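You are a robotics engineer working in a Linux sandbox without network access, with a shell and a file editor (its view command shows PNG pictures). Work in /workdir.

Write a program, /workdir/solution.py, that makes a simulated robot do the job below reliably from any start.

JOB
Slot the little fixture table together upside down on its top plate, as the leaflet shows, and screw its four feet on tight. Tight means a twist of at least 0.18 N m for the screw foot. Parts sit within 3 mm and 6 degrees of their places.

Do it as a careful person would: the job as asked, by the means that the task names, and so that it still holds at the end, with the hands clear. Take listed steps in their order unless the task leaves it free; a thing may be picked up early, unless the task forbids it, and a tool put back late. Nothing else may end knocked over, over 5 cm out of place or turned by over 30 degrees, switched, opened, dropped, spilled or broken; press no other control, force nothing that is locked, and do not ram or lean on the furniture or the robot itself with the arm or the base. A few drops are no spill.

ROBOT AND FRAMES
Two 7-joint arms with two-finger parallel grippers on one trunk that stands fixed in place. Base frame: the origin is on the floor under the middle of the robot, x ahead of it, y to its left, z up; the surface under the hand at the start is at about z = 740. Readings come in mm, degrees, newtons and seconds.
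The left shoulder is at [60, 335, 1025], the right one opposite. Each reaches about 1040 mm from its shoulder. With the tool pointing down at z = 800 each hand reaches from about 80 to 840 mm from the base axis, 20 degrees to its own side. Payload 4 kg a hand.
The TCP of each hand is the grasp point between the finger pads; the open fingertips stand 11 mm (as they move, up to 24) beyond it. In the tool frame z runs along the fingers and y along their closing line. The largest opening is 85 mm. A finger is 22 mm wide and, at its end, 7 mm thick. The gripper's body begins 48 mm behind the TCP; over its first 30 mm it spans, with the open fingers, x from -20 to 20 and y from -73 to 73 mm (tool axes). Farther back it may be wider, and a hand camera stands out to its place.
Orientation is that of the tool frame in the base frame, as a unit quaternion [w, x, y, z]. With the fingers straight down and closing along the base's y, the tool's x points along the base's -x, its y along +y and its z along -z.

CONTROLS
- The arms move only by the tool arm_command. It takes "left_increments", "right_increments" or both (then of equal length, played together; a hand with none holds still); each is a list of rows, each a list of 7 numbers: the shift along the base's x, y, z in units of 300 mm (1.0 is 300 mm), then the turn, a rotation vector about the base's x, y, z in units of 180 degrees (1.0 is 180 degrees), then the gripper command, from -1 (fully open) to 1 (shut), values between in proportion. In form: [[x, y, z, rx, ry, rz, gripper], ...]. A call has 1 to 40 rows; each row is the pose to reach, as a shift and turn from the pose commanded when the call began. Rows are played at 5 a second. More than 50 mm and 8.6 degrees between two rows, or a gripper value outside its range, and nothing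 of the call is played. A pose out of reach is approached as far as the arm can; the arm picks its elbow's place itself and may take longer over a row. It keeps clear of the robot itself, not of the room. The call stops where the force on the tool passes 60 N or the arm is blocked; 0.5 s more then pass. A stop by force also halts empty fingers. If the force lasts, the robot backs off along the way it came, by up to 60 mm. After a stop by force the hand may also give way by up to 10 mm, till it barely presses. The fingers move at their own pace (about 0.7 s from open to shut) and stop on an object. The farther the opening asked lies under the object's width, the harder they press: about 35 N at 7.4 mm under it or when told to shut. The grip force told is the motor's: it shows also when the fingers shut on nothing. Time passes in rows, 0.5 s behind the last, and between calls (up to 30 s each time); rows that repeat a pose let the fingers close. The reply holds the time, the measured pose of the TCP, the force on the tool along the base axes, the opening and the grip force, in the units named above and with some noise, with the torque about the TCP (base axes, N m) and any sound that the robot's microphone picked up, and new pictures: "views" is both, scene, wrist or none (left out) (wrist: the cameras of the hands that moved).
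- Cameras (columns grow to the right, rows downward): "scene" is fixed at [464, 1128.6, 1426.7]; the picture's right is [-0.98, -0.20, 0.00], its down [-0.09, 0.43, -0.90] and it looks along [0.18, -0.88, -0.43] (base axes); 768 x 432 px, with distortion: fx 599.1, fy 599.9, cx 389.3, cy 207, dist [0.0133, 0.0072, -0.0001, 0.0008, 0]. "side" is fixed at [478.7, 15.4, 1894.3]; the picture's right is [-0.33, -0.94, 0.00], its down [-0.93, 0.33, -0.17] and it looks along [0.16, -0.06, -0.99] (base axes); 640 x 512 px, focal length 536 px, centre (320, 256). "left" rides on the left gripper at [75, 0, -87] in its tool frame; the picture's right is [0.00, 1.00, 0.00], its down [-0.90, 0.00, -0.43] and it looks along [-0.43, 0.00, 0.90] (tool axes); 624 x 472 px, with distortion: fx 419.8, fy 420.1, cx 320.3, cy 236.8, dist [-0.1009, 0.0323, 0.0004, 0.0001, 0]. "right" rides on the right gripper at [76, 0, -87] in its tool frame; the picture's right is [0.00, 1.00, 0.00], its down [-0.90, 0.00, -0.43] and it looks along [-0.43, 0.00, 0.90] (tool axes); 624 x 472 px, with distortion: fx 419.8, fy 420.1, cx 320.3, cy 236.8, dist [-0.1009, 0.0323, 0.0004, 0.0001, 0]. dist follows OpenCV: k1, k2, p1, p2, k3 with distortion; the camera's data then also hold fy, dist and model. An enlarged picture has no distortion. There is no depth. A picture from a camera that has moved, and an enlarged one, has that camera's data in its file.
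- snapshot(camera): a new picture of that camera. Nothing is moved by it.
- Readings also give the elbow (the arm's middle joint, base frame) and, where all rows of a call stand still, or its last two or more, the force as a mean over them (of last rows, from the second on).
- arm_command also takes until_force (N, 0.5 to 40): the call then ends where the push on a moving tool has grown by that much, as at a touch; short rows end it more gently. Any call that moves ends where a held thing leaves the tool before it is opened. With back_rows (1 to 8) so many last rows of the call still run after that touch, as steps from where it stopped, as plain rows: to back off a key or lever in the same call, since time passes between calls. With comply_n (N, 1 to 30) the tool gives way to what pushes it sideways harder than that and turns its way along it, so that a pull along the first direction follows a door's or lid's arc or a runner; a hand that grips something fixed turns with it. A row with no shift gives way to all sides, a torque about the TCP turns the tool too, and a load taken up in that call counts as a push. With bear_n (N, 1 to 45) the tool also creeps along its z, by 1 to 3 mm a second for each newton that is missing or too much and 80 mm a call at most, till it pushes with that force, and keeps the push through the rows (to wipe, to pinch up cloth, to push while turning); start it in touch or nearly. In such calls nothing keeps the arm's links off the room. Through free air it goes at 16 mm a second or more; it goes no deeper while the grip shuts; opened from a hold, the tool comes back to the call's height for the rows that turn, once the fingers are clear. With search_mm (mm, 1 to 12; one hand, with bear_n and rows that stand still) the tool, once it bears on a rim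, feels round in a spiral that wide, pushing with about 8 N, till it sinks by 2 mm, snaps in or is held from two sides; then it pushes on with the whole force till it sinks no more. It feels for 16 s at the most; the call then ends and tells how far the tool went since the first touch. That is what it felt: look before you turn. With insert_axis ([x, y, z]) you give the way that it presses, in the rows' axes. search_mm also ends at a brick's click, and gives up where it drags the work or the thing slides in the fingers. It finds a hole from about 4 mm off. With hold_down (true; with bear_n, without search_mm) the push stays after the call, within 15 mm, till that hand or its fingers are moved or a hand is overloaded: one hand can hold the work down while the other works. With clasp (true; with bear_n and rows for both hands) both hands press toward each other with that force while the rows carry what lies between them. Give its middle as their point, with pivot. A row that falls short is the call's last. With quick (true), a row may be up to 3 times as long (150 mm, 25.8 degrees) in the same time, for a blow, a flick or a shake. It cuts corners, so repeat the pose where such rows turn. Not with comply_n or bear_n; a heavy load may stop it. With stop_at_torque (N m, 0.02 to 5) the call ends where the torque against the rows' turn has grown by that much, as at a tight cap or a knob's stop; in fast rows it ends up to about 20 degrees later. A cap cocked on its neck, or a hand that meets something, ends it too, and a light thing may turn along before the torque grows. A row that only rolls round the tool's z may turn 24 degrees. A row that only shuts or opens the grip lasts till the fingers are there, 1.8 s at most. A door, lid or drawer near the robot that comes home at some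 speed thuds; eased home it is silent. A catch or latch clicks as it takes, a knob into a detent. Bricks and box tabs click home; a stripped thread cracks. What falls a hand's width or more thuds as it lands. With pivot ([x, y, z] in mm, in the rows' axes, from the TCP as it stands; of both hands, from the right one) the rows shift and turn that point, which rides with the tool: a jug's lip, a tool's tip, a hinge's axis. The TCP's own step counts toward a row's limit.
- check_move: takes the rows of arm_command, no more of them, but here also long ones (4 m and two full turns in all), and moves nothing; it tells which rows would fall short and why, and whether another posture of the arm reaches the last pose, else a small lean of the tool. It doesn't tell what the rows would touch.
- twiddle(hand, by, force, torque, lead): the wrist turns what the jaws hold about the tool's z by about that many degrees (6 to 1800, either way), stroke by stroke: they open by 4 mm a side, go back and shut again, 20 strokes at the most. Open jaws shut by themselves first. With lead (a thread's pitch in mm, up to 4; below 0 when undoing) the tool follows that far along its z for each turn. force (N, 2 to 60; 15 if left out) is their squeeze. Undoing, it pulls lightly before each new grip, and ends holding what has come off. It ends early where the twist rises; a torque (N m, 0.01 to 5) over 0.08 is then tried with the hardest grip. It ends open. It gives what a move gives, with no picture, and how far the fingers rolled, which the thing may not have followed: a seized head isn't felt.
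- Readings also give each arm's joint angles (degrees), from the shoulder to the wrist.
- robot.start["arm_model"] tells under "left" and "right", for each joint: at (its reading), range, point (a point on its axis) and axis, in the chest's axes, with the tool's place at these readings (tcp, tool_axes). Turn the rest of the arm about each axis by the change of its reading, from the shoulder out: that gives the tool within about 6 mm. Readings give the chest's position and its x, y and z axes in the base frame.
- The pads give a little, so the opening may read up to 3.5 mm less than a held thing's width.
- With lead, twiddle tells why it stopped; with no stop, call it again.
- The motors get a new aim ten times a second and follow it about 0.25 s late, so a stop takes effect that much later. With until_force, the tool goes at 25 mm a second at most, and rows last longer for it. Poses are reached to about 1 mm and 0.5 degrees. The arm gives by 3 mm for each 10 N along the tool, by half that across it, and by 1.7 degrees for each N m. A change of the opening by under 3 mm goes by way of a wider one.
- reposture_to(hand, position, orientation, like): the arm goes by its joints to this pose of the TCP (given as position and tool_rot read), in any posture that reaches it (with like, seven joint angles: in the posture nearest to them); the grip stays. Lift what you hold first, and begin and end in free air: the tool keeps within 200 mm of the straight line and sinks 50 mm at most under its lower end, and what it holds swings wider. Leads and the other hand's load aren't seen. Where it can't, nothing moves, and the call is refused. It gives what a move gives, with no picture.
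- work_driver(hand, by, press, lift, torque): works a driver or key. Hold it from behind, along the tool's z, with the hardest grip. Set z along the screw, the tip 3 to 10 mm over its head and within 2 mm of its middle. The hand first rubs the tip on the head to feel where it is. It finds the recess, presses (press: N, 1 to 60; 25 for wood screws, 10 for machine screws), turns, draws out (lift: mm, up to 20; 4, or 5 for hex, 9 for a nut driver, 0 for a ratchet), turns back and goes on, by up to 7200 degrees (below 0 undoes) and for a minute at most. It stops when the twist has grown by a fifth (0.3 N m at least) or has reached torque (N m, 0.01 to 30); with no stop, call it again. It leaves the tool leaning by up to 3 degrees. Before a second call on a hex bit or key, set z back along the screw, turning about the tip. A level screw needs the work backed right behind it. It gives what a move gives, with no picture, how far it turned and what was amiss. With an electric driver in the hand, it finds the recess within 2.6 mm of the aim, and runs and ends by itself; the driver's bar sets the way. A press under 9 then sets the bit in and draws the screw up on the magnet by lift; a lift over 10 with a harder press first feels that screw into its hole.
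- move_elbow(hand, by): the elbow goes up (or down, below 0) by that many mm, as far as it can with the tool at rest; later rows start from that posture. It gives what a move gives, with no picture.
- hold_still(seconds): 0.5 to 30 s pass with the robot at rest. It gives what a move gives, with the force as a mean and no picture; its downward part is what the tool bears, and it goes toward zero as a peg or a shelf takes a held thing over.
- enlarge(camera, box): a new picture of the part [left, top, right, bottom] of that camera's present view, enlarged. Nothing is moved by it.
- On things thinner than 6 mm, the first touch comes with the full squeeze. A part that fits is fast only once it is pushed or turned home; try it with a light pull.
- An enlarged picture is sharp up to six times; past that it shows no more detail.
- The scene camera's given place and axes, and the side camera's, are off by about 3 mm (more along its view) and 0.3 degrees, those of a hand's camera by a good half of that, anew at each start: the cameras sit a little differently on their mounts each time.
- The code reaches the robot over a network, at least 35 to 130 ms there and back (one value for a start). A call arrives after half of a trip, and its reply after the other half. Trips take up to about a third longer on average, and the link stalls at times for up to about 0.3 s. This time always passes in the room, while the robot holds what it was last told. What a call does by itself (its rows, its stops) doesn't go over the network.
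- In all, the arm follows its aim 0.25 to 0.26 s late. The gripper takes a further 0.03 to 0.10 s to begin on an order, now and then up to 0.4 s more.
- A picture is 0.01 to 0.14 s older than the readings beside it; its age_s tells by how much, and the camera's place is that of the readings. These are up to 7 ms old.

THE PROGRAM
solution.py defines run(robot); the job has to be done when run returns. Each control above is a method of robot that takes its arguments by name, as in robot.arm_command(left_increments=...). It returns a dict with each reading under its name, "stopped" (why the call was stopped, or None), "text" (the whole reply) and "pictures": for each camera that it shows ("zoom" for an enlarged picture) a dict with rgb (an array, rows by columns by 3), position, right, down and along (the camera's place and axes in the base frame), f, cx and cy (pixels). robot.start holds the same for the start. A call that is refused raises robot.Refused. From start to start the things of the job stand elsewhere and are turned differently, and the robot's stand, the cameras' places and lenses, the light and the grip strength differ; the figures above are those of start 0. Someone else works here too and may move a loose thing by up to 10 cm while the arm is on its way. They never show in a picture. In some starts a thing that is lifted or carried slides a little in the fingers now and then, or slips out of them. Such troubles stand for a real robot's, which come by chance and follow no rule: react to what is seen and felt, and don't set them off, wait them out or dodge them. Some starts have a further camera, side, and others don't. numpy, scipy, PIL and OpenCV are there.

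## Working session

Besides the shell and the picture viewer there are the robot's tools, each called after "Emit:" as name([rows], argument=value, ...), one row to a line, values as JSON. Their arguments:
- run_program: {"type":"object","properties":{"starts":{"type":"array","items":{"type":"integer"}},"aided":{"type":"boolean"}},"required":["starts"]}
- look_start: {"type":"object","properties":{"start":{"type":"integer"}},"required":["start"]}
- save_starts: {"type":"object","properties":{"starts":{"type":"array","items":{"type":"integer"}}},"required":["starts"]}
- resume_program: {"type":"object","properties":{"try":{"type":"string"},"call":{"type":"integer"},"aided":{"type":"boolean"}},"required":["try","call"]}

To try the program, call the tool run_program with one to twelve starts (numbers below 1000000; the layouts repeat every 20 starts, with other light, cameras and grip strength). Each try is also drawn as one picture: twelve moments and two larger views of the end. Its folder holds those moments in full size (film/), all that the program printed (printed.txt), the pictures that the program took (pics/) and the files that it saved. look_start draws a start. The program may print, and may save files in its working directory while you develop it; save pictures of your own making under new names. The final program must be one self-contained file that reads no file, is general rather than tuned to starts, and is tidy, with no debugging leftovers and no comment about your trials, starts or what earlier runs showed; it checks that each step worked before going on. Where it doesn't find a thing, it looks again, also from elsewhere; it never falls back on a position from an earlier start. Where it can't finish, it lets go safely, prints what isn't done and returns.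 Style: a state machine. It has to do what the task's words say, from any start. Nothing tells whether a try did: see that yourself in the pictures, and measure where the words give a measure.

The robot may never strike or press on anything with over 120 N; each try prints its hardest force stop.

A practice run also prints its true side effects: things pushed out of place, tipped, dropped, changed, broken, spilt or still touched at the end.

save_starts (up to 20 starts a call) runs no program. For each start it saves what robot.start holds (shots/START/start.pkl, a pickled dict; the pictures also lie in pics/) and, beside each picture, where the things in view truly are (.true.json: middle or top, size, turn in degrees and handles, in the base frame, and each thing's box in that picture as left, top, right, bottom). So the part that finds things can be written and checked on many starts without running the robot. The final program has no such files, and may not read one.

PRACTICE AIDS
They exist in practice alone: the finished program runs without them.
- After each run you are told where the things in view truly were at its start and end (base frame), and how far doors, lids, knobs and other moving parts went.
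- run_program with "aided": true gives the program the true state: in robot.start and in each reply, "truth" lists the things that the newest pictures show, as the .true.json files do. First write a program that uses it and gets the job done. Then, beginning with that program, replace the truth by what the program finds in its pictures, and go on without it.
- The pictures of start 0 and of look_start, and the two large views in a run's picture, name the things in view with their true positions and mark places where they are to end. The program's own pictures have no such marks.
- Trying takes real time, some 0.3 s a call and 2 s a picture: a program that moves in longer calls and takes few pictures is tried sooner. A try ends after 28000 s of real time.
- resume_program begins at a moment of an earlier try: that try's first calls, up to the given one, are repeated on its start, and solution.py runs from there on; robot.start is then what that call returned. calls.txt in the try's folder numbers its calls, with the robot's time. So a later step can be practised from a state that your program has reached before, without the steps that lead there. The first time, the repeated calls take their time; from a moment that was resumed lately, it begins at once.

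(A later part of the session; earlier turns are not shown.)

```bash
cd /workdir; wc -l src/*.py; cat src/50_plan.py; cat exp/brink2.py
```

```text
    86 src/00_head.py
   268 src/10_shapes.py
   119 src/15_hand.py
   270 src/20_vision.py
   263 src/30_arm.py
   410 src/40_bench.py
   226 src/50_plan.py
   141 src/55_moves.py
   561 src/60_job.py
  2344 total


# ---------------------------------------------------------------- the way of a part to its seat

STEEPEST_LEAN = 62.0
REGRASP_COST = 8.0
MEETINGS = np.array([shift(x, y, 950) @ turn(vector) for x in (600, 690) for y in (-140, 0, 140)
                     for vector in Rotation.random(500, random_state=0).as_rotvec(degrees=True)])

# A part is taken by the arm with the grasp.  It then goes to the rest, or to the meeting where
# the other arm takes it with the second grasp, or else to its seat.
Transfer = namedtuple("Transfer", "arm grasp rest meeting second", defaults=(None, None, None))

# The arm presses its fingertips on a part at the tool's pose and draws it along by the shifts.
Drag = namedtuple("Drag", "arm tool shifts")


def cheapest(costs, count):
    """The indices of up to so many finite costs, from the lowest on."""
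    order = np.argsort(costs, axis=None)[:min(count, np.isfinite(costs).sum())]
    return zip(*np.unravel_index(order, costs.shape))


def has_room(grasp, pose, obstacles):
    """Whether a hand can come, shut, open and go, where it holds a part at this pose."""
    tool = pose @ grasp.pose
    return clearance(hand_skin(grasp.opening, grasp.width), [tool, tool @ BACKED_OFF], obstacles, 1.0).min() > 0


def leaving_pose(shape, grasp, rest):
    """Where a part is let go for its rest, or for each of a stack of like rests.

    A skewed hand meets the ground with a fingertip first.  A foot that is held from its side is
    stood on its rim at a slant, from which it rights itself.
    """
    swing = swing_between(grasp.pose[:3, 2], -np.reshape(rest, (-1, 4, 4))[0, 2, :3])
    if shape is FOOT and abs(grasp.pose[2, 1]) < 0.1 and 50 < length(swing) < 95:
        slant = turn(unit(swing), length(swing) - 46)
        return raised(rest @ slant, np.ptp(carry(slant, shape.skin())[:, 2]) / 2 + shape.low[2])
    return rest if grasp.square else raised(rest, 8)


def turns_of(shape, pose):
    return np.array([pose @ turn(Z, yaw) for yaw in range(0, 360, HANDLING[shape].period)])


@lru_cache(maxsize=None)
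def grasps_of(shape):
    """The grasps at which the part itself keeps clear of the hand's body."""
    grasps = HANDLING[shape].grasps
    gaps = clearance(halo(HAND_BODY, 10.0), [grasp.pose for grasp in grasps], [Thing(shape, UPRIGHT)])
    return list(itertools.compress(grasps, gaps > 0))


class Planner:
    """Finds how the arms bring one part to a seat, if need be by way of the bench or the other hand.

    A table of costs has a row for each arm and a column for each grasp.
    """

    def __init__(self, arms, bench, part, goals, keep_out, for_later):
        self.arms, self.bench, self.part, self.goals = arms, bench, part, goals
        self.keep_out, self.for_later = keep_out, for_later
        self.handling = HANDLING[part.shape]
        self.obstacles = bench.obstacles(part)
        self.grasps = grasps_of(part.shape)
        self.poses, _, _, self.costs, self.square, _ = map(np.array, zip(*self.grasps))

    def holding(self, pose, obstacles, lift=25.0, lean=STEEPEST_LEAN):
        """The costs of holding the part at this pose and lifting it from there."""
        tools = pose @ self.poses
        costs = np.array([np.maximum(arm.strain(tools), arm.strain(raised(tools, lift))) for arm in self.arms])
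        costs = np.where(angle_between(tools[:, :3, 2], -Z) < lean, costs, np.inf)
        for column in np.flatnonzero(np.isfinite(costs).any(axis=0) & bool(obstacles)):
            if not has_room(self.grasps[column], pose, obstacles):
                costs[:, column] = np.inf
        return costs

    @cached_property
    def picking(self):
        """The costs of picking the part up; a grasp like one that has failed costs more."""
        tools = self.part.pose @ self.poses
        failures = sum((length(tools[:, :3, 3] - failed[:3, 3]) < 20) * (abs(tools[:, :3, 1] @ failed[:3, 1]) > 0.9)
                       * (angle_between(tools[:, :3, 2], failed[:3, 2]) < 15) for failed in self.bench.mishaps)
        return self.holding(self.part.pose, self.obstacles) + self.costs + 2.0 * failures

    @cached_property
    def seating(self):
        obstacles = [] if self.for_later else self.obstacles
        return np.min([self.holding(pose, obstacles, self.handling.entry + HOVER, self.handling.lean)
                       for goal in self.goals for pose in turns_of(self.part.shape, goal)], axis=0)

    @cached_property
    def rests(self):
        """Free poses on the bench, and for each the tables of costs of taking and of leaving it there."""
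        poses, taking, leaving = [], [], []
        for free in self.bench.free_rests(self.part.shape, self.bench.things(self.part) + self.keep_out):
            near = np.min([length(free[:, :2, 3] - arm.shoulder[:2]) for arm in self.arms], axis=0) < 760
            free = np.random.default_rng(0).permutation(free[near])[:250 if poses else 1000]
            costs = np.full((len(free), 2, len(self.grasps)), np.inf, np.float32)
            falls = np.zeros(len(self.grasps), bool)
            for column, grasp in enumerate(self.grasps if len(free) else []):
                left = leaving_pose(self.part.shape, grasp, free)
                tools, falls[column] = left @ grasp.pose, left is not free
                floor = carry(free[0], self.part.shape.skin())[:, 2].min()
                if (angle_between(tools[0, :3, 2], -Z) < STEEPEST_LEAN
                        and carry(tools[0], hand_skin(grasp.opening))[:, 2].min() > floor):
                    costs[:, :, column] = np.transpose([arm.strain(raised(tools, HOVER)) for arm in self.arms])
            tall = np.ptp(carry(free, self.part.shape.corners())[..., 2], axis=1) > 32
            poses.append(free)
            taking.append(np.where(falls, np.float32(np.inf), costs + self.costs.astype(np.float32)))
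            costs[..., falls & self.square] += REGRASP_COST
            leaving.append(np.where(self.square | ~tall[:, None, None], costs, np.float32(np.inf)))
        return [np.concatenate(each) for each in (poses, taking, leaving)]

    @cached_property
    def onward(self):
        """What it costs to get to the seat from each of the rests, and from each hold."""
        _, taking, leaving = self.rests
        from_hold = self.seating.astype(np.float32)
        for _ in range(3):
            from_rest = (taking + from_hold).min(axis=(1, 2)) + REGRASP_COST
            from_hold = np.minimum(from_hold, (leaving + from_rest[:, None, None]).min(axis=0, initial=np.inf))
        return from_rest, from_hold

    def outlook(self):
        """A rough cost of the part's whole way, by which to choose among parts."""
        return min((self.picking + self.seating).min(), self.picking.min() + 3 * REGRASP_COST)

    def direct(self, entry):
        for row, column in cheapest(entry + self.seating, 0 if self.for_later else 1):
            return Transfer(self.arms[row], self.grasps[column])
        return None

    def by_the_bench(self, entry, dead_end=np.inf):
        """The best transfer to a rest; one with no way on from it costs dead_end."""
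        poses, taking, leaving = self.rests
        from_rest, from_hold = self.onward
        detours = length(poses[:, :3, 3] - self.part.middle) + length(poses[:, :3, 3] - self.goals[0][:3, 3])
        arriving = leaving + entry.astype(np.float32)
        brinks = np.maximum(130 - self.bench.inland.ravel()[cell_of(poses[:, :3, 3])], 0)
        costs = arriving.min(axis=(1, 2)) + np.minimum(from_rest, dead_end) + detours / 400 + brinks / 30
        for number, in cheapest(costs, 300):
            (row, column), = cheapest(arriving[number], 1)
            ways_on = [self.grasps[later] for _, later in cheapest(taking[number] + from_hold, 3)]
            grasp, rest = self.grasps[column], poses[number]
            if has_room(grasp, leaving_pose(self.part.shape, grasp, rest), self.obstacles) and (
                    not ways_on or any(has_room(way_on, rest, self.obstacles) for way_on in ways_on)):
                return Transfer(self.arms[row], grasp, rest)
        return None

    def by_the_other_hand(self, entry, onward):
        """The best transfer to the other hand, whose holds cost so much from there on."""
        for row, column in cheapest(entry, 60):
            giver, grasp = self.arms[row], self.grasps[column]
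            hand = Thing(hand_shape(grasp.opening), grasp.pose)
            apart = angle_between(self.poses[:, :3, 2], grasp.pose[:3, 2])
            costs = np.where(self.square & (apart > 80), onward[1 - row] + self.costs - apart / 60, np.inf)
            for later, in cheapest(costs, 40):
                second = self.grasps[later]
                if not has_room(second, UPRIGHT, [hand]):
                    continue
                strains = sum(arm.strain(MEETINGS @ (hold.pose @ back)) for back in (UPRIGHT, BACKED_OFF)
                              for arm, hold in ((giver, grasp), (giver.other, second)))
                for number, in cheapest(strains, 20):
                    if all(has_room(hold, raised(MEETINGS[number], -40), self.obstacles) for hold in (grasp, second)):
                        if clearance(self.part.shape.skin(), MEETINGS[number], self.obstacles)[0] > 25:
                            return Transfer(giver, grasp, None, MEETINGS[number], second)
        return None

    def transfer(self, entry):
        """The first transfer on the part's way, from holds that cost so much to come by; or None."""
        if np.isinf(entry).all():
            return None
        return (self.direct(entry) or self.by_the_bench(entry) or self.by_the_other_hand(entry, self.onward[1])
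                or self.by_the_bench(entry, 10 * REGRASP_COST))

    def way_out(self, entry):
        """The first transfer toward any rest at all, if need be one where a rib stands on its edge; or None."""
        standing = self.anew()
        standing.handling = self.handling._replace(rests=[UPRIGHT])
        return (self.by_the_bench(entry, 10 * REGRASP_COST) or standing.by_the_bench(entry, 10 * REGRASP_COST)
                or self.by_the_other_hand(entry, self.rests[2].min(axis=0, initial=np.inf)))

    def hindrances(self):
        """The small loose parts that stand in the way of the best grasp which nothing else hinders."""
        small = [thing for thing in self.obstacles if thing.shape in (LEG, BAR, FOOT)]
        costs = self.holding(self.part.pose, [thing for thing in self.obstacles if thing not in small]) + self.costs
        return [thing for _, column in cheapest(costs, 1) for thing in small
                if not has_room(self.grasps[column], self.part.pose, [thing])]

    def ways_into_the_open(self):
        """Ways to slide the part along; first those that end where a hand can take it, in the most room."""
        part, inland, heights = self.part, self.bench.inland, relief(self.bench.things(self.part))
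        efforts = sliding_efforts(part, heights, inland > np.clip(inland.take(cell_of(part.middle)) - 1, 0, 85))
        room = CELL * ndimage.distance_transform_edt(heights < carry(part.pose, part.shape.skin())[:, 2].min() + 4)
        farness = np.min([length(MAP[..., :2] - arm.shoulder[:2]) for arm in self.arms], axis=0)
        costs = np.where(efforts > 14, efforts / 30 - np.minimum(room, 65) + np.maximum(farness - 740, 0) / 4, np.inf)
        cells = [cell for cell, in cheapest(costs.ravel(), costs.size)]
        ways = [way_to(cell, efforts) for cell in cells[::len(cells) // 24 + 1]]
        yield from (way for way in ways if np.isfinite(self.holding(shift(*way[-1]) @ part.pose, self.obstacles)).any())
        yield from (way for way in ways if length(way[-1]) > 25)

    def drag(self):
        """How to draw a part that no hand can take into the open; or None."""
        skin = carry(self.part.pose, self.part.shape.skin(4.0))
        spots = carry(self.part.pose, np.outer((0, -0.4, 0.4), self.part.shape.high * X))
        for shifts in self.ways_into_the_open():
            for x, y, _ in spots:
                top = shift(x, y, skin[length(skin[:, :2] - [x, y]) < 8, 2].max())
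                tools = np.array([top @ press.pose for press in PRESSES])
                stations = np.array([shift(*by) @ tools for by in (HOVER * Z, shifts[0], *shifts[::-4])])
                strains = np.array([arm.strain(stations).max(axis=0) for arm in self.arms])
                for row, column in cheapest(strains + [press.cost for press in PRESSES], 100):
                    if clearance(hand_skin(NEARLY_SHUT), stations[:, column], self.obstacles, 1.0).min() > 0:
                        return Drag(self.arms[row], tools[column], shifts)
        return None

    def anew(self):
        """The same planner, with its costs yet to be worked out."""
        return Planner(self.arms, self.bench, self.part, self.goals, self.keep_out, self.for_later)

    def hold_of(self, arm):
        """The table of costs for the part as this arm holds it."""
        return np.where([[each is arm and grasp is arm.grasp for grasp in self.grasps] for each in self.arms],
                        0.0, np.inf)
exec(open('/workdir/tools/lib.py').read())
M=meta((29,72)); S=[d for k,n,d in M if k=='state' and d['name']=='choose' and any(abs(p[0,3]-494)<6 and abs(p[1,3]+491)<6 for _,p in d['world']['loose'])]
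arms=fake_arms((29,72))
for a in arms: a.dead_ends=[]
b=bench_of(S[-1]['world']); b.inland=S[-1]['ground'].astype(float); rng=np.random.default_rng(int(sys.argv[1])); out=[]
for tilt in np.linspace(40,92,22):
      part=Thing(FOOT,shift(494+rng.normal()*.8,-490.7,756.5+rng.normal())@turn(Z,rng.normal()*3)@turn(Y,-tilt)@turn(Z,rng.uniform(0,360))); b.loose=[part]; t=time.time()
      P=Planner(arms,b,part,[b.plate@SEATS[18].pose],[],False); c=P.picking; T=P.transfer(c)
      out.append('%d:%s'%(tilt,T and '%s%.0f%s'%('rest' if T.rest is not None else 'meet',angle_between(T.grasp.pose[:3,2],-Z),'' if T.rest is None or T.rest[2,2]>0 else 'UD') or 'NONE(%.0f z%.1f)'%(c.min(),part.middle[2])))
print(*out,'%.1fs'%(time.time()-t))
```

```bash
cd /workdir; diff -ru /tmp/src_032 src; cat src/00_head.py
```

```text
diff -ru /tmp/src_032/50_plan.py src/50_plan.py
--- /tmp/src_032/50_plan.py	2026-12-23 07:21:19.073966328 +0000
+++ src/50_plan.py	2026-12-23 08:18:51.089710744 +0000
@@ -27,8 +27,16 @@
     return clearance(hand_skin(grasp.opening, grasp.width), [tool, tool @ BACKED_OFF], obstacles, 1.0).min() > 0
 
 
-def leaving_pose(grasp, rest):
-    """Where a part is let go for its rest: a skewed hand meets the ground with a fingertip first."""
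+def leaving_pose(shape, grasp, rest):
+    """Where a part is let go for its rest, or for each of a stack of like rests.
+
+    A skewed hand meets the ground with a fingertip first.  A foot that is held from its side is
+    stood on its rim at a slant, from which it rights itself.
+    """
+    swing = swing_between(grasp.pose[:3, 2], -np.reshape(rest, (-1, 4, 4))[0, 2, :3])
+    if shape is FOOT and abs(grasp.pose[2, 1]) < 0.1 and 50 < length(swing) < 95:
+        slant = turn(unit(swing), length(swing) - 46)
+        return raised(rest @ slant, np.ptp(carry(slant, shape.skin())[:, 2]) / 2 + shape.low[2])
     return rest if grasp.square else raised(rest, 8)
 
 
@@ -90,15 +98,18 @@
             near = np.min([length(free[:, :2, 3] - arm.shoulder[:2]) for arm in self.arms], axis=0) < 760
             free = np.random.default_rng(0).permutation(free[near])[:250 if poses else 1000]
             costs = np.full((len(free), 2, len(self.grasps)), np.inf, np.float32)
+            falls = np.zeros(len(self.grasps), bool)
             for column, grasp in enumerate(self.grasps if len(free) else []):
-                tools = leaving_pose(grasp, free) @ grasp.pose
+                left = leaving_pose(self.part.shape, grasp, free)
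+                tools, falls[column] = left @ grasp.pose, left is not free
                 floor = carry(free[0], self.part.shape.skin())[:, 2].min()
                 if (angle_between(tools[0, :3, 2], -Z) < STEEPEST_LEAN
                         and carry(tools[0], hand_skin(grasp.opening))[:, 2].min() > floor):
                     costs[:, :, column] = np.transpose([arm.strain(raised(tools, HOVER)) for arm in self.arms])
             tall = np.ptp(carry(free, self.part.shape.corners())[..., 2], axis=1) > 32
             poses.append(free)
-            taking.append(np.where(self.square, costs + self.costs.astype(np.float32), np.float32(np.inf)))
+            taking.append(np.where(falls, np.float32(np.inf), costs + self.costs.astype(np.float32)))
+            costs[..., falls & self.square] += REGRASP_COST
             leaving.append(np.where(self.square | ~tall[:, None, None], costs, np.float32(np.inf)))
         return [np.concatenate(each) for each in (poses, taking, leaving)]
 
@@ -133,7 +144,7 @@
             (row, column), = cheapest(arriving[number], 1)
             ways_on = [self.grasps[later] for _, later in cheapest(taking[number] + from_hold, 3)]
             grasp, rest = self.grasps[column], poses[number]
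-            if has_room(grasp, leaving_pose(grasp, rest), self.obstacles) and (
+            if has_room(grasp, leaving_pose(self.part.shape, grasp, rest), self.obstacles) and (
                     not ways_on or any(has_room(way_on, rest, self.obstacles) for way_on in ways_on)):
                 return Transfer(self.arms[row], grasp, rest)
         return None
diff -ru /tmp/src_032/60_job.py src/60_job.py
--- /tmp/src_032/60_job.py	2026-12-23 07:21:19.074009758 +0000
+++ src/60_job.py	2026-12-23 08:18:51.091831249 +0000
@@ -215,7 +215,7 @@
     def make_room(self):
         """Decide how to free a part that no hand can take: set aside what hinders, or draw it into the open.
 
-        Drawing may tip the part, so it is first looked at again, and more often near the bench's edge.
+        Drawing may tip the part, so it comes only after a second look, and never for a foot at the bench's edge.
         """
         self.setbacks += 1
         for part in sorted(self.wanted, key=lambda each: not each.doubtful) if self.setbacks < MOST_SETBACKS else []:
@@ -223,7 +223,7 @@
             planner = self.planner_for(part, None)
             if self.plan(planner.hindrances(), None, [Thing(BERTH, shift(*part.middle))]):
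                 return self.fetch
-            if self.setbacks > (2 if self.bench.inland.take(cell_of(part.middle)) > 60 else 6):
+            if self.setbacks > 2 and (part.shape is not FOOT or self.bench.inland.take(cell_of(part.middle)) > 30):
                 self.planner, self.transfer = planner, planner.drag()
                 if self.transfer:
                     return self.drag
@@ -369,7 +369,8 @@
     def set_down(self):
         """Leave the part at its rest on the bench."""
         arm = self.carrier
-        part, tool = Thing(arm.held.shape, self.transfer.rest), self.transfer.rest @ inverse(arm.held.pose)
+        part = Thing(arm.held.shape, self.transfer.rest)
+        tool = leaving_pose(part.shape, arm.grasp, part.pose) @ inverse(arm.held.pose)
         self.mover.travel(arm, arm.within_reach(raised(tool, 2 * HOVER)))
         arm.move(arm.within_reach(raised(tool, -HOVER)), pace=4, until_force=5)
         self.bench.loose.append(part)
"""Slot the fixture table together on its top plate and screw its four feet on.

Units are mm, degrees and newtons.  A pose is a 4 x 4 matrix in the robot's base frame.
"""
import itertools
from collections import Counter, namedtuple
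from functools import cached_property, lru_cache

import cv2
import numpy as np
from scipy import ndimage
from scipy.spatial.transform import Rotation

X, Y, Z = np.eye(3)
BENCH_HEIGHT = 740.0


# ---------------------------------------------------------------- poses

def shift(x=0.0, y=0.0, z=0.0):
    pose = np.eye(4)
    pose[:3, 3] = x, y, z
    return pose


def turn(axis, degrees=1.0):
    pose = np.eye(4)
    pose[:3, :3] = cv2.Rodrigues(np.radians(degrees) * np.asarray(axis, float))[0]
    return pose


def inverse(pose):
    return np.linalg.inv(pose)


def carry(pose, points):
    """Points of a pose's own frame in the frame outside; a stack of poses gives a stack."""
    points = np.asarray(points, float)
    origin = pose[..., :3, 3] if points.ndim == 1 else pose[..., None, :3, 3]
    return points @ np.swapaxes(pose[..., :3, :3], -1, -2) + origin


def nudged(pose, step):
    """The pose shifted by step[:3] and turned about its origin by the vector step[3:]."""
    moved = turn(step[3:6]) @ pose
    moved[:3, 3] = pose[:3, 3] + step[:3]
    return moved


def raised(pose, height):
    return shift(z=height) @ pose


def step_between(start, end):
    rotation = Rotation.from_matrix(end[:3, :3] @ start[:3, :3].T)
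    return np.r_[end[:3, 3] - start[:3, 3], rotation.as_rotvec(degrees=True)]


def heading(pose):
    return np.degrees(np.arctan2(pose[1, 0], pose[0, 0]))


def unit(vector):
    return vector / np.maximum(np.linalg.norm(vector, axis=-1, keepdims=True), 1e-12)


def length(vector):
    return np.linalg.norm(vector, axis=-1)


def angle_between(a, b):
    return np.degrees(np.arccos(np.clip(np.sum(unit(a) * unit(b), axis=-1), -1, 1)))


def swing_between(start, end):
    """The rotation vector of the least turn from one direction to another."""
    return unit(np.cross(start, end)) * angle_between(start, end)


def wrapped(degrees, period=360.0):
    return (degrees + period / 2) % period - period / 2


def in_batches(function, poses, size):
    return np.concatenate([function(poses[first:first + size]) for first in range(0, len(poses), size)] or [[]])
```

```bash
cd /workdir; cat src/10_shapes.py src/15_hand.py
```

```text
# ---------------------------------------------------------------- shapes

def rectangle(half_x, half_y, x=0.0, y=0.0):
    return np.array([[-1, -1], [1, -1], [1, 1], [-1, 1]]) * [half_x, half_y] + [x, y]


def circle(radius, x=0.0, y=0.0, sides=24):
    angles = np.arange(sides) * 2 * np.pi / sides
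    return np.c_[np.cos(angles), np.sin(angles)] * radius / np.cos(np.pi / sides) + [x, y]


def rounded(half_x, half_y, radius):
    angles = np.radians(np.add.outer((180, 270, 0, 90), (0, 30, 60, 90)))
    middles = rectangle(half_x - radius, half_y - radius)[:, None]
    return (middles + radius * np.stack([np.cos(angles), np.sin(angles)], axis=-1)).reshape(-1, 2)


def rim(outline, z, facing=1, spacing=5.0):
    """Edge samples round a level face, which lies to the left of its outline.

    A sample is a point, the edge's direction and the normals of the two faces that meet there.
    """
    samples = []
    corners = np.c_[outline, np.full(len(outline), z)]
    for start, end in zip(corners, np.roll(corners, -1, axis=0)):
        count = max(1, round(length(end - start) / spacing))
        along = unit(end - start)
        for share in (np.arange(count) + 0.5) / count:
            samples.append([start + share * (end - start), along, np.cross(along, Z), facing * Z])
    return np.array(samples)


def uprights(outline, low, high, spacing=5.0):
    """Edge samples along z through the corners of an outline."""
    walls = unit(np.cross(np.c_[np.roll(outline, -1, axis=0) - outline, np.zeros(len(outline))], Z))
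    count = max(1, round((high - low) / spacing))
    return np.array([[[*corner, low + (high - low) * (k + 0.5) / count], Z, before, after]
                     for corner, before, after in zip(outline, np.roll(walls, 1, axis=0), walls)
                     for k in range(count)])


def prism(outline, low, high, spacing=5.0):
    """Edge samples of an outline drawn out along z."""
    return np.concatenate([rim(outline, high, 1, spacing), rim(outline, low, -1, spacing),
                           uprights(outline, low, high, spacing)])


def rib_edges(outline, holes):
    """Edge samples of a rib that stands on its edge, from its outline in x and z."""
    edges = [prism(np.array(outline, float), -2, 2, 4.0)]
    edges += [rim(circle(8, x, sides=16)[::-1], 2 * side, side)[:, [0, 1, 3, 3]]
              for x in holes for side in (1, -1)]
    return [np.concatenate(edges) @ turn(X, 90)[:3, :3].T]


def notched_side(half_length, notches):
    """A rib's notched side, as its lower side from left to right."""
    notch = np.array([[-4.8, -18], [-2.3, -14], [-2.3, 0.3], [2.3, 0.3], [2.3, -14], [4.8, -18]])
    return np.vstack([[-half_length, -14], [2.5 - half_length, -18],
                      *[notch + [x, 0] for x in notches],
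                      [half_length - 2.5, -18], [half_length, -14]])


def block(half_x, half_y, low, high, x=0.0, y=0.0, rounding=0.0):
    """A box, as its middle, its half sizes and the radius of its upright edges."""
    return [x, y, (low + high) / 2, half_x, half_y, (high - low) / 2, rounding]


def peg(radius, low, high, x=0.0, y=0.0):
    return block(radius, radius, low, high, x, y, radius)


def skin_of(blocks, spacing):
    """Points that cover the surface of the blocks."""
    skin = []
    for box in np.asarray(blocks, float):
        half, rounding = box[3:6], box[6]
        ticks = [np.linspace(-h, h, int(np.ceil(2 * h / spacing)) + 1) for h in half]
        points = np.stack(np.meshgrid(*ticks), axis=-1).reshape(-1, 3)
        points = points[np.any(np.abs(points) > half - 1e-6, axis=1)]
        core = np.clip(points[:, :2], rounding - half[:2], half[:2] - rounding)
        out = points[:, :2] - core
        points[:, :2] = core + unit(out) * np.minimum(length(out), rounding)[:, None]
        skin.append(points + box[:3])
    return np.concatenate(skin)


def rests(base, period, step, tilts=()):
    """One way of lying: for each heading, the turns of the tilts that it may take on uneven ground."""
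    return [np.array([turn(Z, yaw) @ turn(Y, tilt) @ base for tilt in (0, *tilts, *np.negative(tilts))])
            for yaw in np.arange(0, period, step)]


class Shape:
    """A kind of rigid thing.

    Edge samples are for the cameras and blocks for keeping clear of it.  The points of its spine
    show one of its colours from all sides.
    """

    def __init__(self, name, edges, blocks, colours=(), spine=((0, 0, 0),), ways_to_lie=()):
        self.name = name
        self.edges = np.concatenate(edges) if edges else np.zeros((0, 4, 3))
        bend = angle_between(self.edges[:, 2], self.edges[:, 3])
        self.smooth = (bend > 1) & (bend < 35)
        self.blocks = np.array(blocks, float)
        self.low = (self.blocks[:, :3] - self.blocks[:, 3:6]).min(axis=0)
        self.high = (self.blocks[:, :3] + self.blocks[:, 3:6]).max(axis=0)
        self.colours = colours
        self.spine = np.array(spine, float)
        self.ways_to_lie = ways_to_lie

    @lru_cache(maxsize=32)
    def skin(self, spacing=8.0):
        return skin_of(self.blocks, spacing)

    def core(self, spacing, inset):
        """The skin's points, drawn in from the shape's bounds by the inset."""
        return np.clip(self.skin(spacing), np.minimum(self.low + inset, 0), np.maximum(self.high - inset, 0))

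    def corners(self, margin=0.0):
        return np.array(list(itertools.product(*zip(self.low - margin, self.high + margin))))

    def facing(self, eyes, chosen=slice(None)):
        """Which edge samples show from these places, given in the shape's own frame."""
        edges = self.edges[chosen]
        first, second = (eyes @ edges[:, k].T > np.sum(edges[:, 0] * edges[:, k], axis=1)
                         for k in (2, 3))
        return np.where(self.smooth[chosen], first ^ second, first | second)


class Thing:
    """A shape at a pose; a doubtful one wants a closer look."""

    def __init__(self, shape, pose, doubtful=False):
        self.shape = shape
        self.pose = pose
        self.doubtful = doubtful

    @property
    def middle(self):
        return self.pose[:3, 3]

    def distance(self, points, limit=30.0):
        """How far the points lie from the thing (below 0 inside it), up to the limit."""
        local = carry(inverse(self.pose), points)
        result = np.full(local.shape[:-1], float(limit))
        near = np.all((local > self.shape.low - limit) & (local < self.shape.high + limit), axis=-1)
        if near.any():
            boxes = self.shape.blocks
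            out = np.abs(local[near][:, None] - boxes[:, :3]) - boxes[:, 3:6]
            flat = out[..., :2] + boxes[:, 6:]
            side = length(np.maximum(flat, 0)) + np.minimum(flat.max(axis=-1), 0) - boxes[:, 6]
            gaps = (np.hypot(np.maximum(side, 0), np.maximum(out[..., 2], 0))
                    + np.minimum(np.maximum(side, out[..., 2]), 0))
            result[near] = np.minimum(gaps.min(axis=1), limit)
        return result

    def hides(self, eye, points):
        """Whether the thing stands between the eye and each point."""
        back = inverse(self.pose)
        eye = carry(back, eye)
        rays = carry(back, points) - eye
        rays[np.abs(rays) < 1e-9] = 1e-9
        boxes = self.shape.blocks
        half = boxes[:, 3:6] - 0.1 - boxes[:, 6:] * [0.3, 0.3, 0]
        first = (boxes[:, :3] - half - eye) / rays[:, None]
        second = (boxes[:, :3] + half - eye) / rays[:, None]
        enter = np.minimum(first, second).max(axis=-1)
        leave = np.maximum(first, second).min(axis=-1)
        return np.any((enter < leave) & (leave > 0) & (enter < 1 - 0.5 / length(rays)[:, None]), axis=1)


HIDDEN, WOOD, GREEN, RED, BLACK, GREY, WHITE, CREAM = range(8)
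STEEL = (BLACK, GREY, WHITE)
UPRIGHT = np.eye(4)
SLIGHT_TILTS = (2, 4, 7, 10, 14, 19)
STEEP_TILTS = (5, 10, 17, 25, 34, 44)
LONG_RIB_X = (82.5, 47.5, -47.5, -82.5)
CROSS_RIB_Y = (-132.5, -97.5, 0.0, 97.5, 132.5)
CORNERS = ((65, -115), (65, 115), (-65, -115), (-65, 115))
SLOTS = list(itertools.product(LONG_RIB_X, (-65.4, 65.4)))
HOLES = list(itertools.product((-64.5, -21.5, 21.5, 64.5), (-115, -69, -23, 23, 69, 115)))
TAB = np.array([[-12, -18], [-12, -21.7], [-10.2, -23.5], [10.2, -23.5], [12, -21.7], [12, -18]])
RIB_RESTS = [way for roll in (0, 50, -50, 90, -90) for way in rests(turn(X, roll), 180, 2, SLIGHT_TILTS)]

PLATE = Shape(
    "top plate",
    [rim(rectangle(100, 150), 0, spacing=12)[:, [0, 1, 3, 3]]]
    + [rim(rectangle(4.3, 15.6, *at), 0, spacing=3) for at in SLOTS]
    + [rim(rectangle(2.2, 12.5, *at)[::-1], 0, spacing=4) for at in SLOTS]
    + [rim(circle(8, *at, sides=12)[::-1], 0) for at in HOLES],
    [block(100, 150, -6, 0)], (BLACK, GREY))
LONG_RIB = Shape(
    "long rib",
    rib_edges([[-144, -18], *TAB - [65, 0], *TAB + [65, 0], [144, -18],
               *-notched_side(144, CROSS_RIB_Y)], (-69, -23, 23, 69)),
    [block(144, 2, -18, -0.3), block(12, 2, -23.5, -18, -65), block(12, 2, -23.5, -18, 65)]
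    + [block(half, 2, -0.3, 18, side * x) for side in (-1, 1)
       for x, half in ((48.75, 46.45), (115, 15.2), (139.4, 4.6))],
    STEEL, [(x, 0, z) for x in (-120, -85, -46, 46, 85, 120) for z in (-10, 10)], RIB_RESTS)
CROSS_RIB = Shape(
    "cross rib",
    rib_edges([*notched_side(94, LONG_RIB_X[::-1]), [94, 18], [-94, 18]], (-21.5, 21.5)),
    [block(94, 2, 0.3, 18), block(45.2, 2, -18, 0.3)]
    + [block(half, 2, -18, 0.3, side * x) for side in (-1, 1) for x, half in ((65, 15.2), (89.4, 4.6))],
    STEEL, [(x, 0, z) for x in (-70, -38, 0, 38, 70) for z in (-10, 10)], RIB_RESTS)
LEG = Shape(
    "stub leg",
    [uprights(rounded(14.7, 14.7, 2), -39, 39), prism(circle(3.5, sides=12), 40, 58, 3.0)]
    + [rim(rectangle(14.2, 14.2), 40 * side, side) for side in (1, -1)],
    [block(14.8, 14.8, -40, 40, rounding=2.5), peg(4, 40, 58)],
    STEEL, [(side, side, z) for side in (-7, 7) for z in (-30, 0, 30)],
    rests(UPRIGHT, 90, 11.25) + rests(turn(Y, 90), 360, 7.5, STEEP_TILTS)
    + rests(turn(Y, 90) @ turn(Z, 45), 360, 7.5, STEEP_TILTS)
    + [way for lean in (15, 30, 45, 60) for way in rests(turn(Y, lean), 360, 15)])
BAR = Shape(
    "tie bar",
    [prism(rounded(78, 12, 5), -3, 3)]
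    + [rim(circle(4.5, x, sides=16)[::-1], 3 * side, side)[:, [0, 1, 3, 3]]
       for x in (-65, 65) for side in (1, -1)],
    [block(78, 12, -3, 3, rounding=5)],
    (RED,), [(x, 0, 0) for x in (-54, -27, 0, 27, 54)],
    rests(UPRIGHT, 180, 3, SLIGHT_TILTS + (26, 34)) + rests(turn(X, 90), 180, 3, SLIGHT_TILTS))
FOOT = Shape(
    "screw foot",
    [prism(circle(9, sides=12), -10, -6), prism(circle(16.2), -6, 6, 2.0), rim(circle(14.7), 9)],
    [peg(9, -10, -6), peg(17, -6, 6), peg(15, 6, 9)],
    (BLACK,), [(x, y, 0) for x, y in circle(12, sides=6)],
    [way for pitch in (0, 180, 90, -90) for way in rests(turn(Y, pitch), 180, 30, (12, 26, 42))])
LONG_RACK = Shape(
    "long rib rack",
    [rim(rectangle(150, 115), 0, spacing=10)[:, [0, 1, 3, 3]]],
    [block(150, 115, -12, 0)] + [block(5, 64, 0, 20, x, -42.5) for x in (-117, 117)], (GREEN,))
CROSS_RACK = Shape(
    "cross rib rack",
    [rim(rectangle(160, 128), 0, spacing=10)[:, [0, 1, 3, 3]]],
    [block(160, 128, -12, 0)] + [block(5, 82, 0, 18, x, 36) for x in (-120, 10)]
    + [peg(3, 0, 13, x, -100) for x in (-100, -30, 40, 110)]
    + [block(17, 4, 0, 7, x, y) for x in (83, 137) for y in (-9, 81)], (GREEN,))
LEAFLET = Shape(
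    "leaflet",
    [rim(rectangle(148.5, 210, 148.5), 0, spacing=8)],
    [block(148.5, 210, -40, 0, 148.5)], (WHITE, CREAM),
    [(x, y, 0) for x in (7, 40) for y in (-203, -110, 110, 203)])
BENCH_TOP = Thing(Shape("bench", [], [block(450, 800, -60, 0, 800)]), shift(z=BENCH_HEIGHT))
LEAFLET_LEAN = shift(z=4) @ turn(Y, -60)
RACKED = {LONG_RACK: [(LONG_RIB, shift(0, y, 26)) for y in (-95, -60, -25, 10)],
          CROSS_RACK: [(CROSS_RIB, shift(-55, y, 22)) for y in (106, 71, 36, 1, -34)]
          + [(BAR, shift(x, 36, 10) @ turn(Z, 90)) for x in (83, 137)]}

Seat = namedtuple("Seat", "shape pose")
SEATS = ([Seat(LONG_RIB, shift(x, 0, 18) @ turn(Z, 90)) for x in LONG_RIB_X]
         + [Seat(CROSS_RIB, shift(0, y, 18)) for y in CROSS_RIB_Y]
         + [Seat(LEG, shift(x, y, 40)) for x, y in CORNERS]
         + [Seat(BAR, shift(0, y, 83)) for y in (-115, 115)]
         + [Seat(FOOT, shift(x, y, 96)) for x, y in CORNERS])


@lru_cache(maxsize=4)
def table_shape(filled):
    """The plate together with the parts in these seats."""
    edges, blocks = [PLATE.edges], [PLATE.blocks]
    for shape, pose in (SEATS[number] for number in filled):
        edges.append(shape.edges @ pose[:3, :3].T + np.outer([1, 0, 0, 0], pose[:3, 3]))
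        boxes = shape.blocks
        blocks.append(np.c_[carry(pose, boxes[:, :3]), boxes[:, 3:6] @ np.abs(pose[:3, :3].T), boxes[:, 6]])
    return Shape("table", edges, np.concatenate(blocks), STEEL)


# ---------------------------------------------------------------- the hand and its grasps

DOWN = turn(Y, 180)
BACKED_OFF = shift(z=-58)
HOVER = 20.0
WIDEST, NEARLY_SHUT = 85.0, 1.0
HALF_PAD = 11.0
HAND_BODY = [block(20, 70, -92, -48), peg(44, -340, -92), block(22, 20, -125, -78, 80),
             block(22, 46, -175, -122, 60), block(12, 20, -125, -78, -44)]

Grasp = namedtuple("Grasp", "pose width opening cost square thin")
Handling = namedtuple("Handling", "grasps period entry lean rests sag", defaults=[0])


def finger_reach(opening):
    """How far the fingertips stand beyond the TCP at this opening."""
    return np.sqrt(57.15 ** 2 - (opening / 2 - 5) ** 2) - 32.8


def finger_blocks(opening):
    """Tips, fingers, knuckles and the links behind them, in pairs."""
    tip, inner = finger_reach(opening), opening / 2
    return [block(half, (outer - start) / 2, tip - high, tip - low, 0, side * (inner + (outer + start) / 2))
            for half, start, outer, low, high in ((HALF_PAD, 0, 7.5, 0, 6), (HALF_PAD, 0, 14, 6, 39),
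                                                  (18, 1, 33, 39, 62), (19, 10, max(64 - inner, 33), 56, 72))
            for side in (-1, 1)]


def hand_shape(opening):
    return Shape("hand", [], finger_blocks(opening) + HAND_BODY)


def halo(blocks, margin):
    """Points at a margin round the blocks, so close that nothing thin gets between them."""
    return skin_of(np.add(blocks, [0, 0, 0, margin, margin, margin, margin]), 2 * margin + 3)


@lru_cache(maxsize=64)
def hand_skin(*openings):
    """Points round the hand at each of these openings."""
    fingers = np.array([finger_blocks(opening) for opening in set(openings)])
    return np.concatenate([halo(fingers[:, first:last].reshape(-1, 7), margin)
                           for first, last, margin in ((0, 2, 1.2), (2, 4, 2.0), (4, 8, 5.0))]
                          + [halo(HAND_BODY, 10.0)])


def clearance(skin, poses, obstacles, limit=30.0):
    """For each of a stack of poses, the least distance between the skin and the obstacles."""
    def least(batch):
        points = carry(batch, skin)
        low, high = points.min(axis=(0, 1)) - limit, points.max(axis=(0, 1)) + limit
        gaps = np.full(len(batch), float(limit))
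        for thing, corners in zip(obstacles, bounds):
            if np.all((corners.min(axis=0) < high) & (corners.max(axis=0) > low)):
                gaps = np.minimum(gaps, thing.distance(points, limit).min(axis=-1))
        return gaps

    bounds = [carry(thing.pose, thing.shape.corners()) for thing in obstacles]
    return in_batches(least, np.reshape(poses, (-1, 4, 4)), 4)


def both_ways(angles):
    return sorted({*angles, *np.negative(angles)})


def pinches(frames, width, depth, tilts, skews=(0,), cost=0.0, play=18):
    """Grasps from above each frame that shut along its y, the pads reaching so deep under its origin.

    A tilt leans the hand about the closing line and a skew across it.  A grasp with no depth is
    for a thin thing: the fingertips feel for the ground beside it.
    """
    grasps = []
    for frame, tilt, skew, roll in itertools.product(frames, both_ways(tilts), both_ways(skews), (0, 180)):
        corner = HALF_PAD * np.sign(tilt)
        pose = (frame @ turn(X, skew) @ shift(corner * max(0, 1 - abs(tilt) / 45), 0, -depth) @ turn(Y, tilt)
                @ shift(-corner, 0, finger_reach(width)) @ DOWN @ turn(Z, roll))
        awkwardness = (cost + abs(frame[0, 3]) / 10 + (tilt / 22) ** 2
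                       + abs(skew) / 4 + (skew / 12) ** 4 * (1 + abs(tilt) / 8) * (not depth))
        grasps.append(Grasp(pose, width, width + play, awkwardness, abs(skew) < 5, not depth))
    return grasps


def along_length(offsets, rolls, height=0):
    return [shift(x) @ turn(X, roll) @ shift(z=height) for x in both_ways(offsets) for roll in rolls]


PRESSES = pinches([turn(Z, yaw) for yaw in range(0, 180, 15)], NEARLY_SHUT, 0, (0, 15, 30, 45))
RIB_GRASPS = (pinches(along_length((0, 22), (0, 180)), 4, 4, (0, 10, 20, 30, 38))
              + pinches(along_length((0, 22, 44), (0, 180), 18), 4, 9, (0, 15, 30), cost=5.0, play=10)
              + pinches(along_length((0, 22, 44), (90, -90)), 36, 0, (0, 12), (0, 8), play=9))
BAR_GRASPS = (pinches(along_length((0, 25), (0,)), 24, 0, (0, 8, 16, 24), (0, 4, 8, 12, 15, 17.5), play=9)
              + pinches(along_length((48,), (0,)), 24, 0, (0, 16), (0, 8), cost=2.0, play=9)
              + pinches(along_length((22,), (90, -90)), 6, 4, (0, 15, 30)))
LEG_SIDES = [turn(Z, yaw) @ shift(z=10) @ turn(Y, 90) for yaw in range(0, 360, 90)]
LEG_GRASPS = (pinches([shift(z=20) @ turn(Z, yaw) for yaw in (0, 90)], 30, 12, (0, 10, 20, 30, 40, 50))
              + pinches(LEG_SIDES, 30, 11, (0, 20, 35, 45, 55))
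              + pinches(LEG_SIDES, 30, 3, (0, 25, 45), (0, 10, 20), cost=2.0)
              + pinches([shift(z=z) @ side for z in (20, -20, -38) for side in LEG_SIDES], 30, 6,
                        (0, 30, 45), (0, 12), cost=4.0, play=12))
FOOT_FACES = [turn(Z, yaw) @ turn(Y, pitch) for yaw in range(0, 180, 15) for pitch in (0, 180)]
FOOT_RIMS = [turn(Z, yaw) @ turn(X, 90) for yaw in range(0, 360, 15)]
FOOT_GRASPS = (pinches(FOOT_FACES, 34, 6.5, (0, 12, 24, 36, 48, 58))
               + pinches(FOOT_FACES, 34, 1.5, (0, 24), cost=2.0, play=9)
               + pinches([frame @ turn(Z, 90) for frame in FOOT_RIMS[::2]], 34, 5, (0,), cost=2.0, play=9)
               + pinches([frame @ turn(Z, 90) for frame in FOOT_RIMS], 34, 4, (0, 18), cost=6.0, play=9)
               + pinches(FOOT_RIMS, 19, 6, (0,), cost=3.0) + pinches(FOOT_RIMS, 19, -2, (0,), cost=5.0, play=9))

# For each part: its grasps, the turn after which it looks the same, how deep it goes into its
# seat, how far the hand may lean there, the ways in which it may be set down on the bench, and
# for a part that is held deep, how far it can slide down in the fingers without falling.
HANDLING = {
    LONG_RIB: Handling(RIB_GRASPS, 180, 5.5, 40, along_length((0,), (90, -90))),
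    CROSS_RIB: Handling(RIB_GRASPS, 180, 36.0, 40, along_length((0,), (90, -90))),
    LEG: Handling(LEG_GRASPS, 90, 36.0, 32, [UPRIGHT] + [turn(Y, 90) @ turn(Z, yaw) for yaw in range(0, 360, 90)], 24),
    BAR: Handling(BAR_GRASPS, 180, 18.0, 26, [UPRIGHT]),
    FOOT: Handling(FOOT_GRASPS, 90, 12.0, 2, [UPRIGHT, turn(Y, 180)]),
}
```

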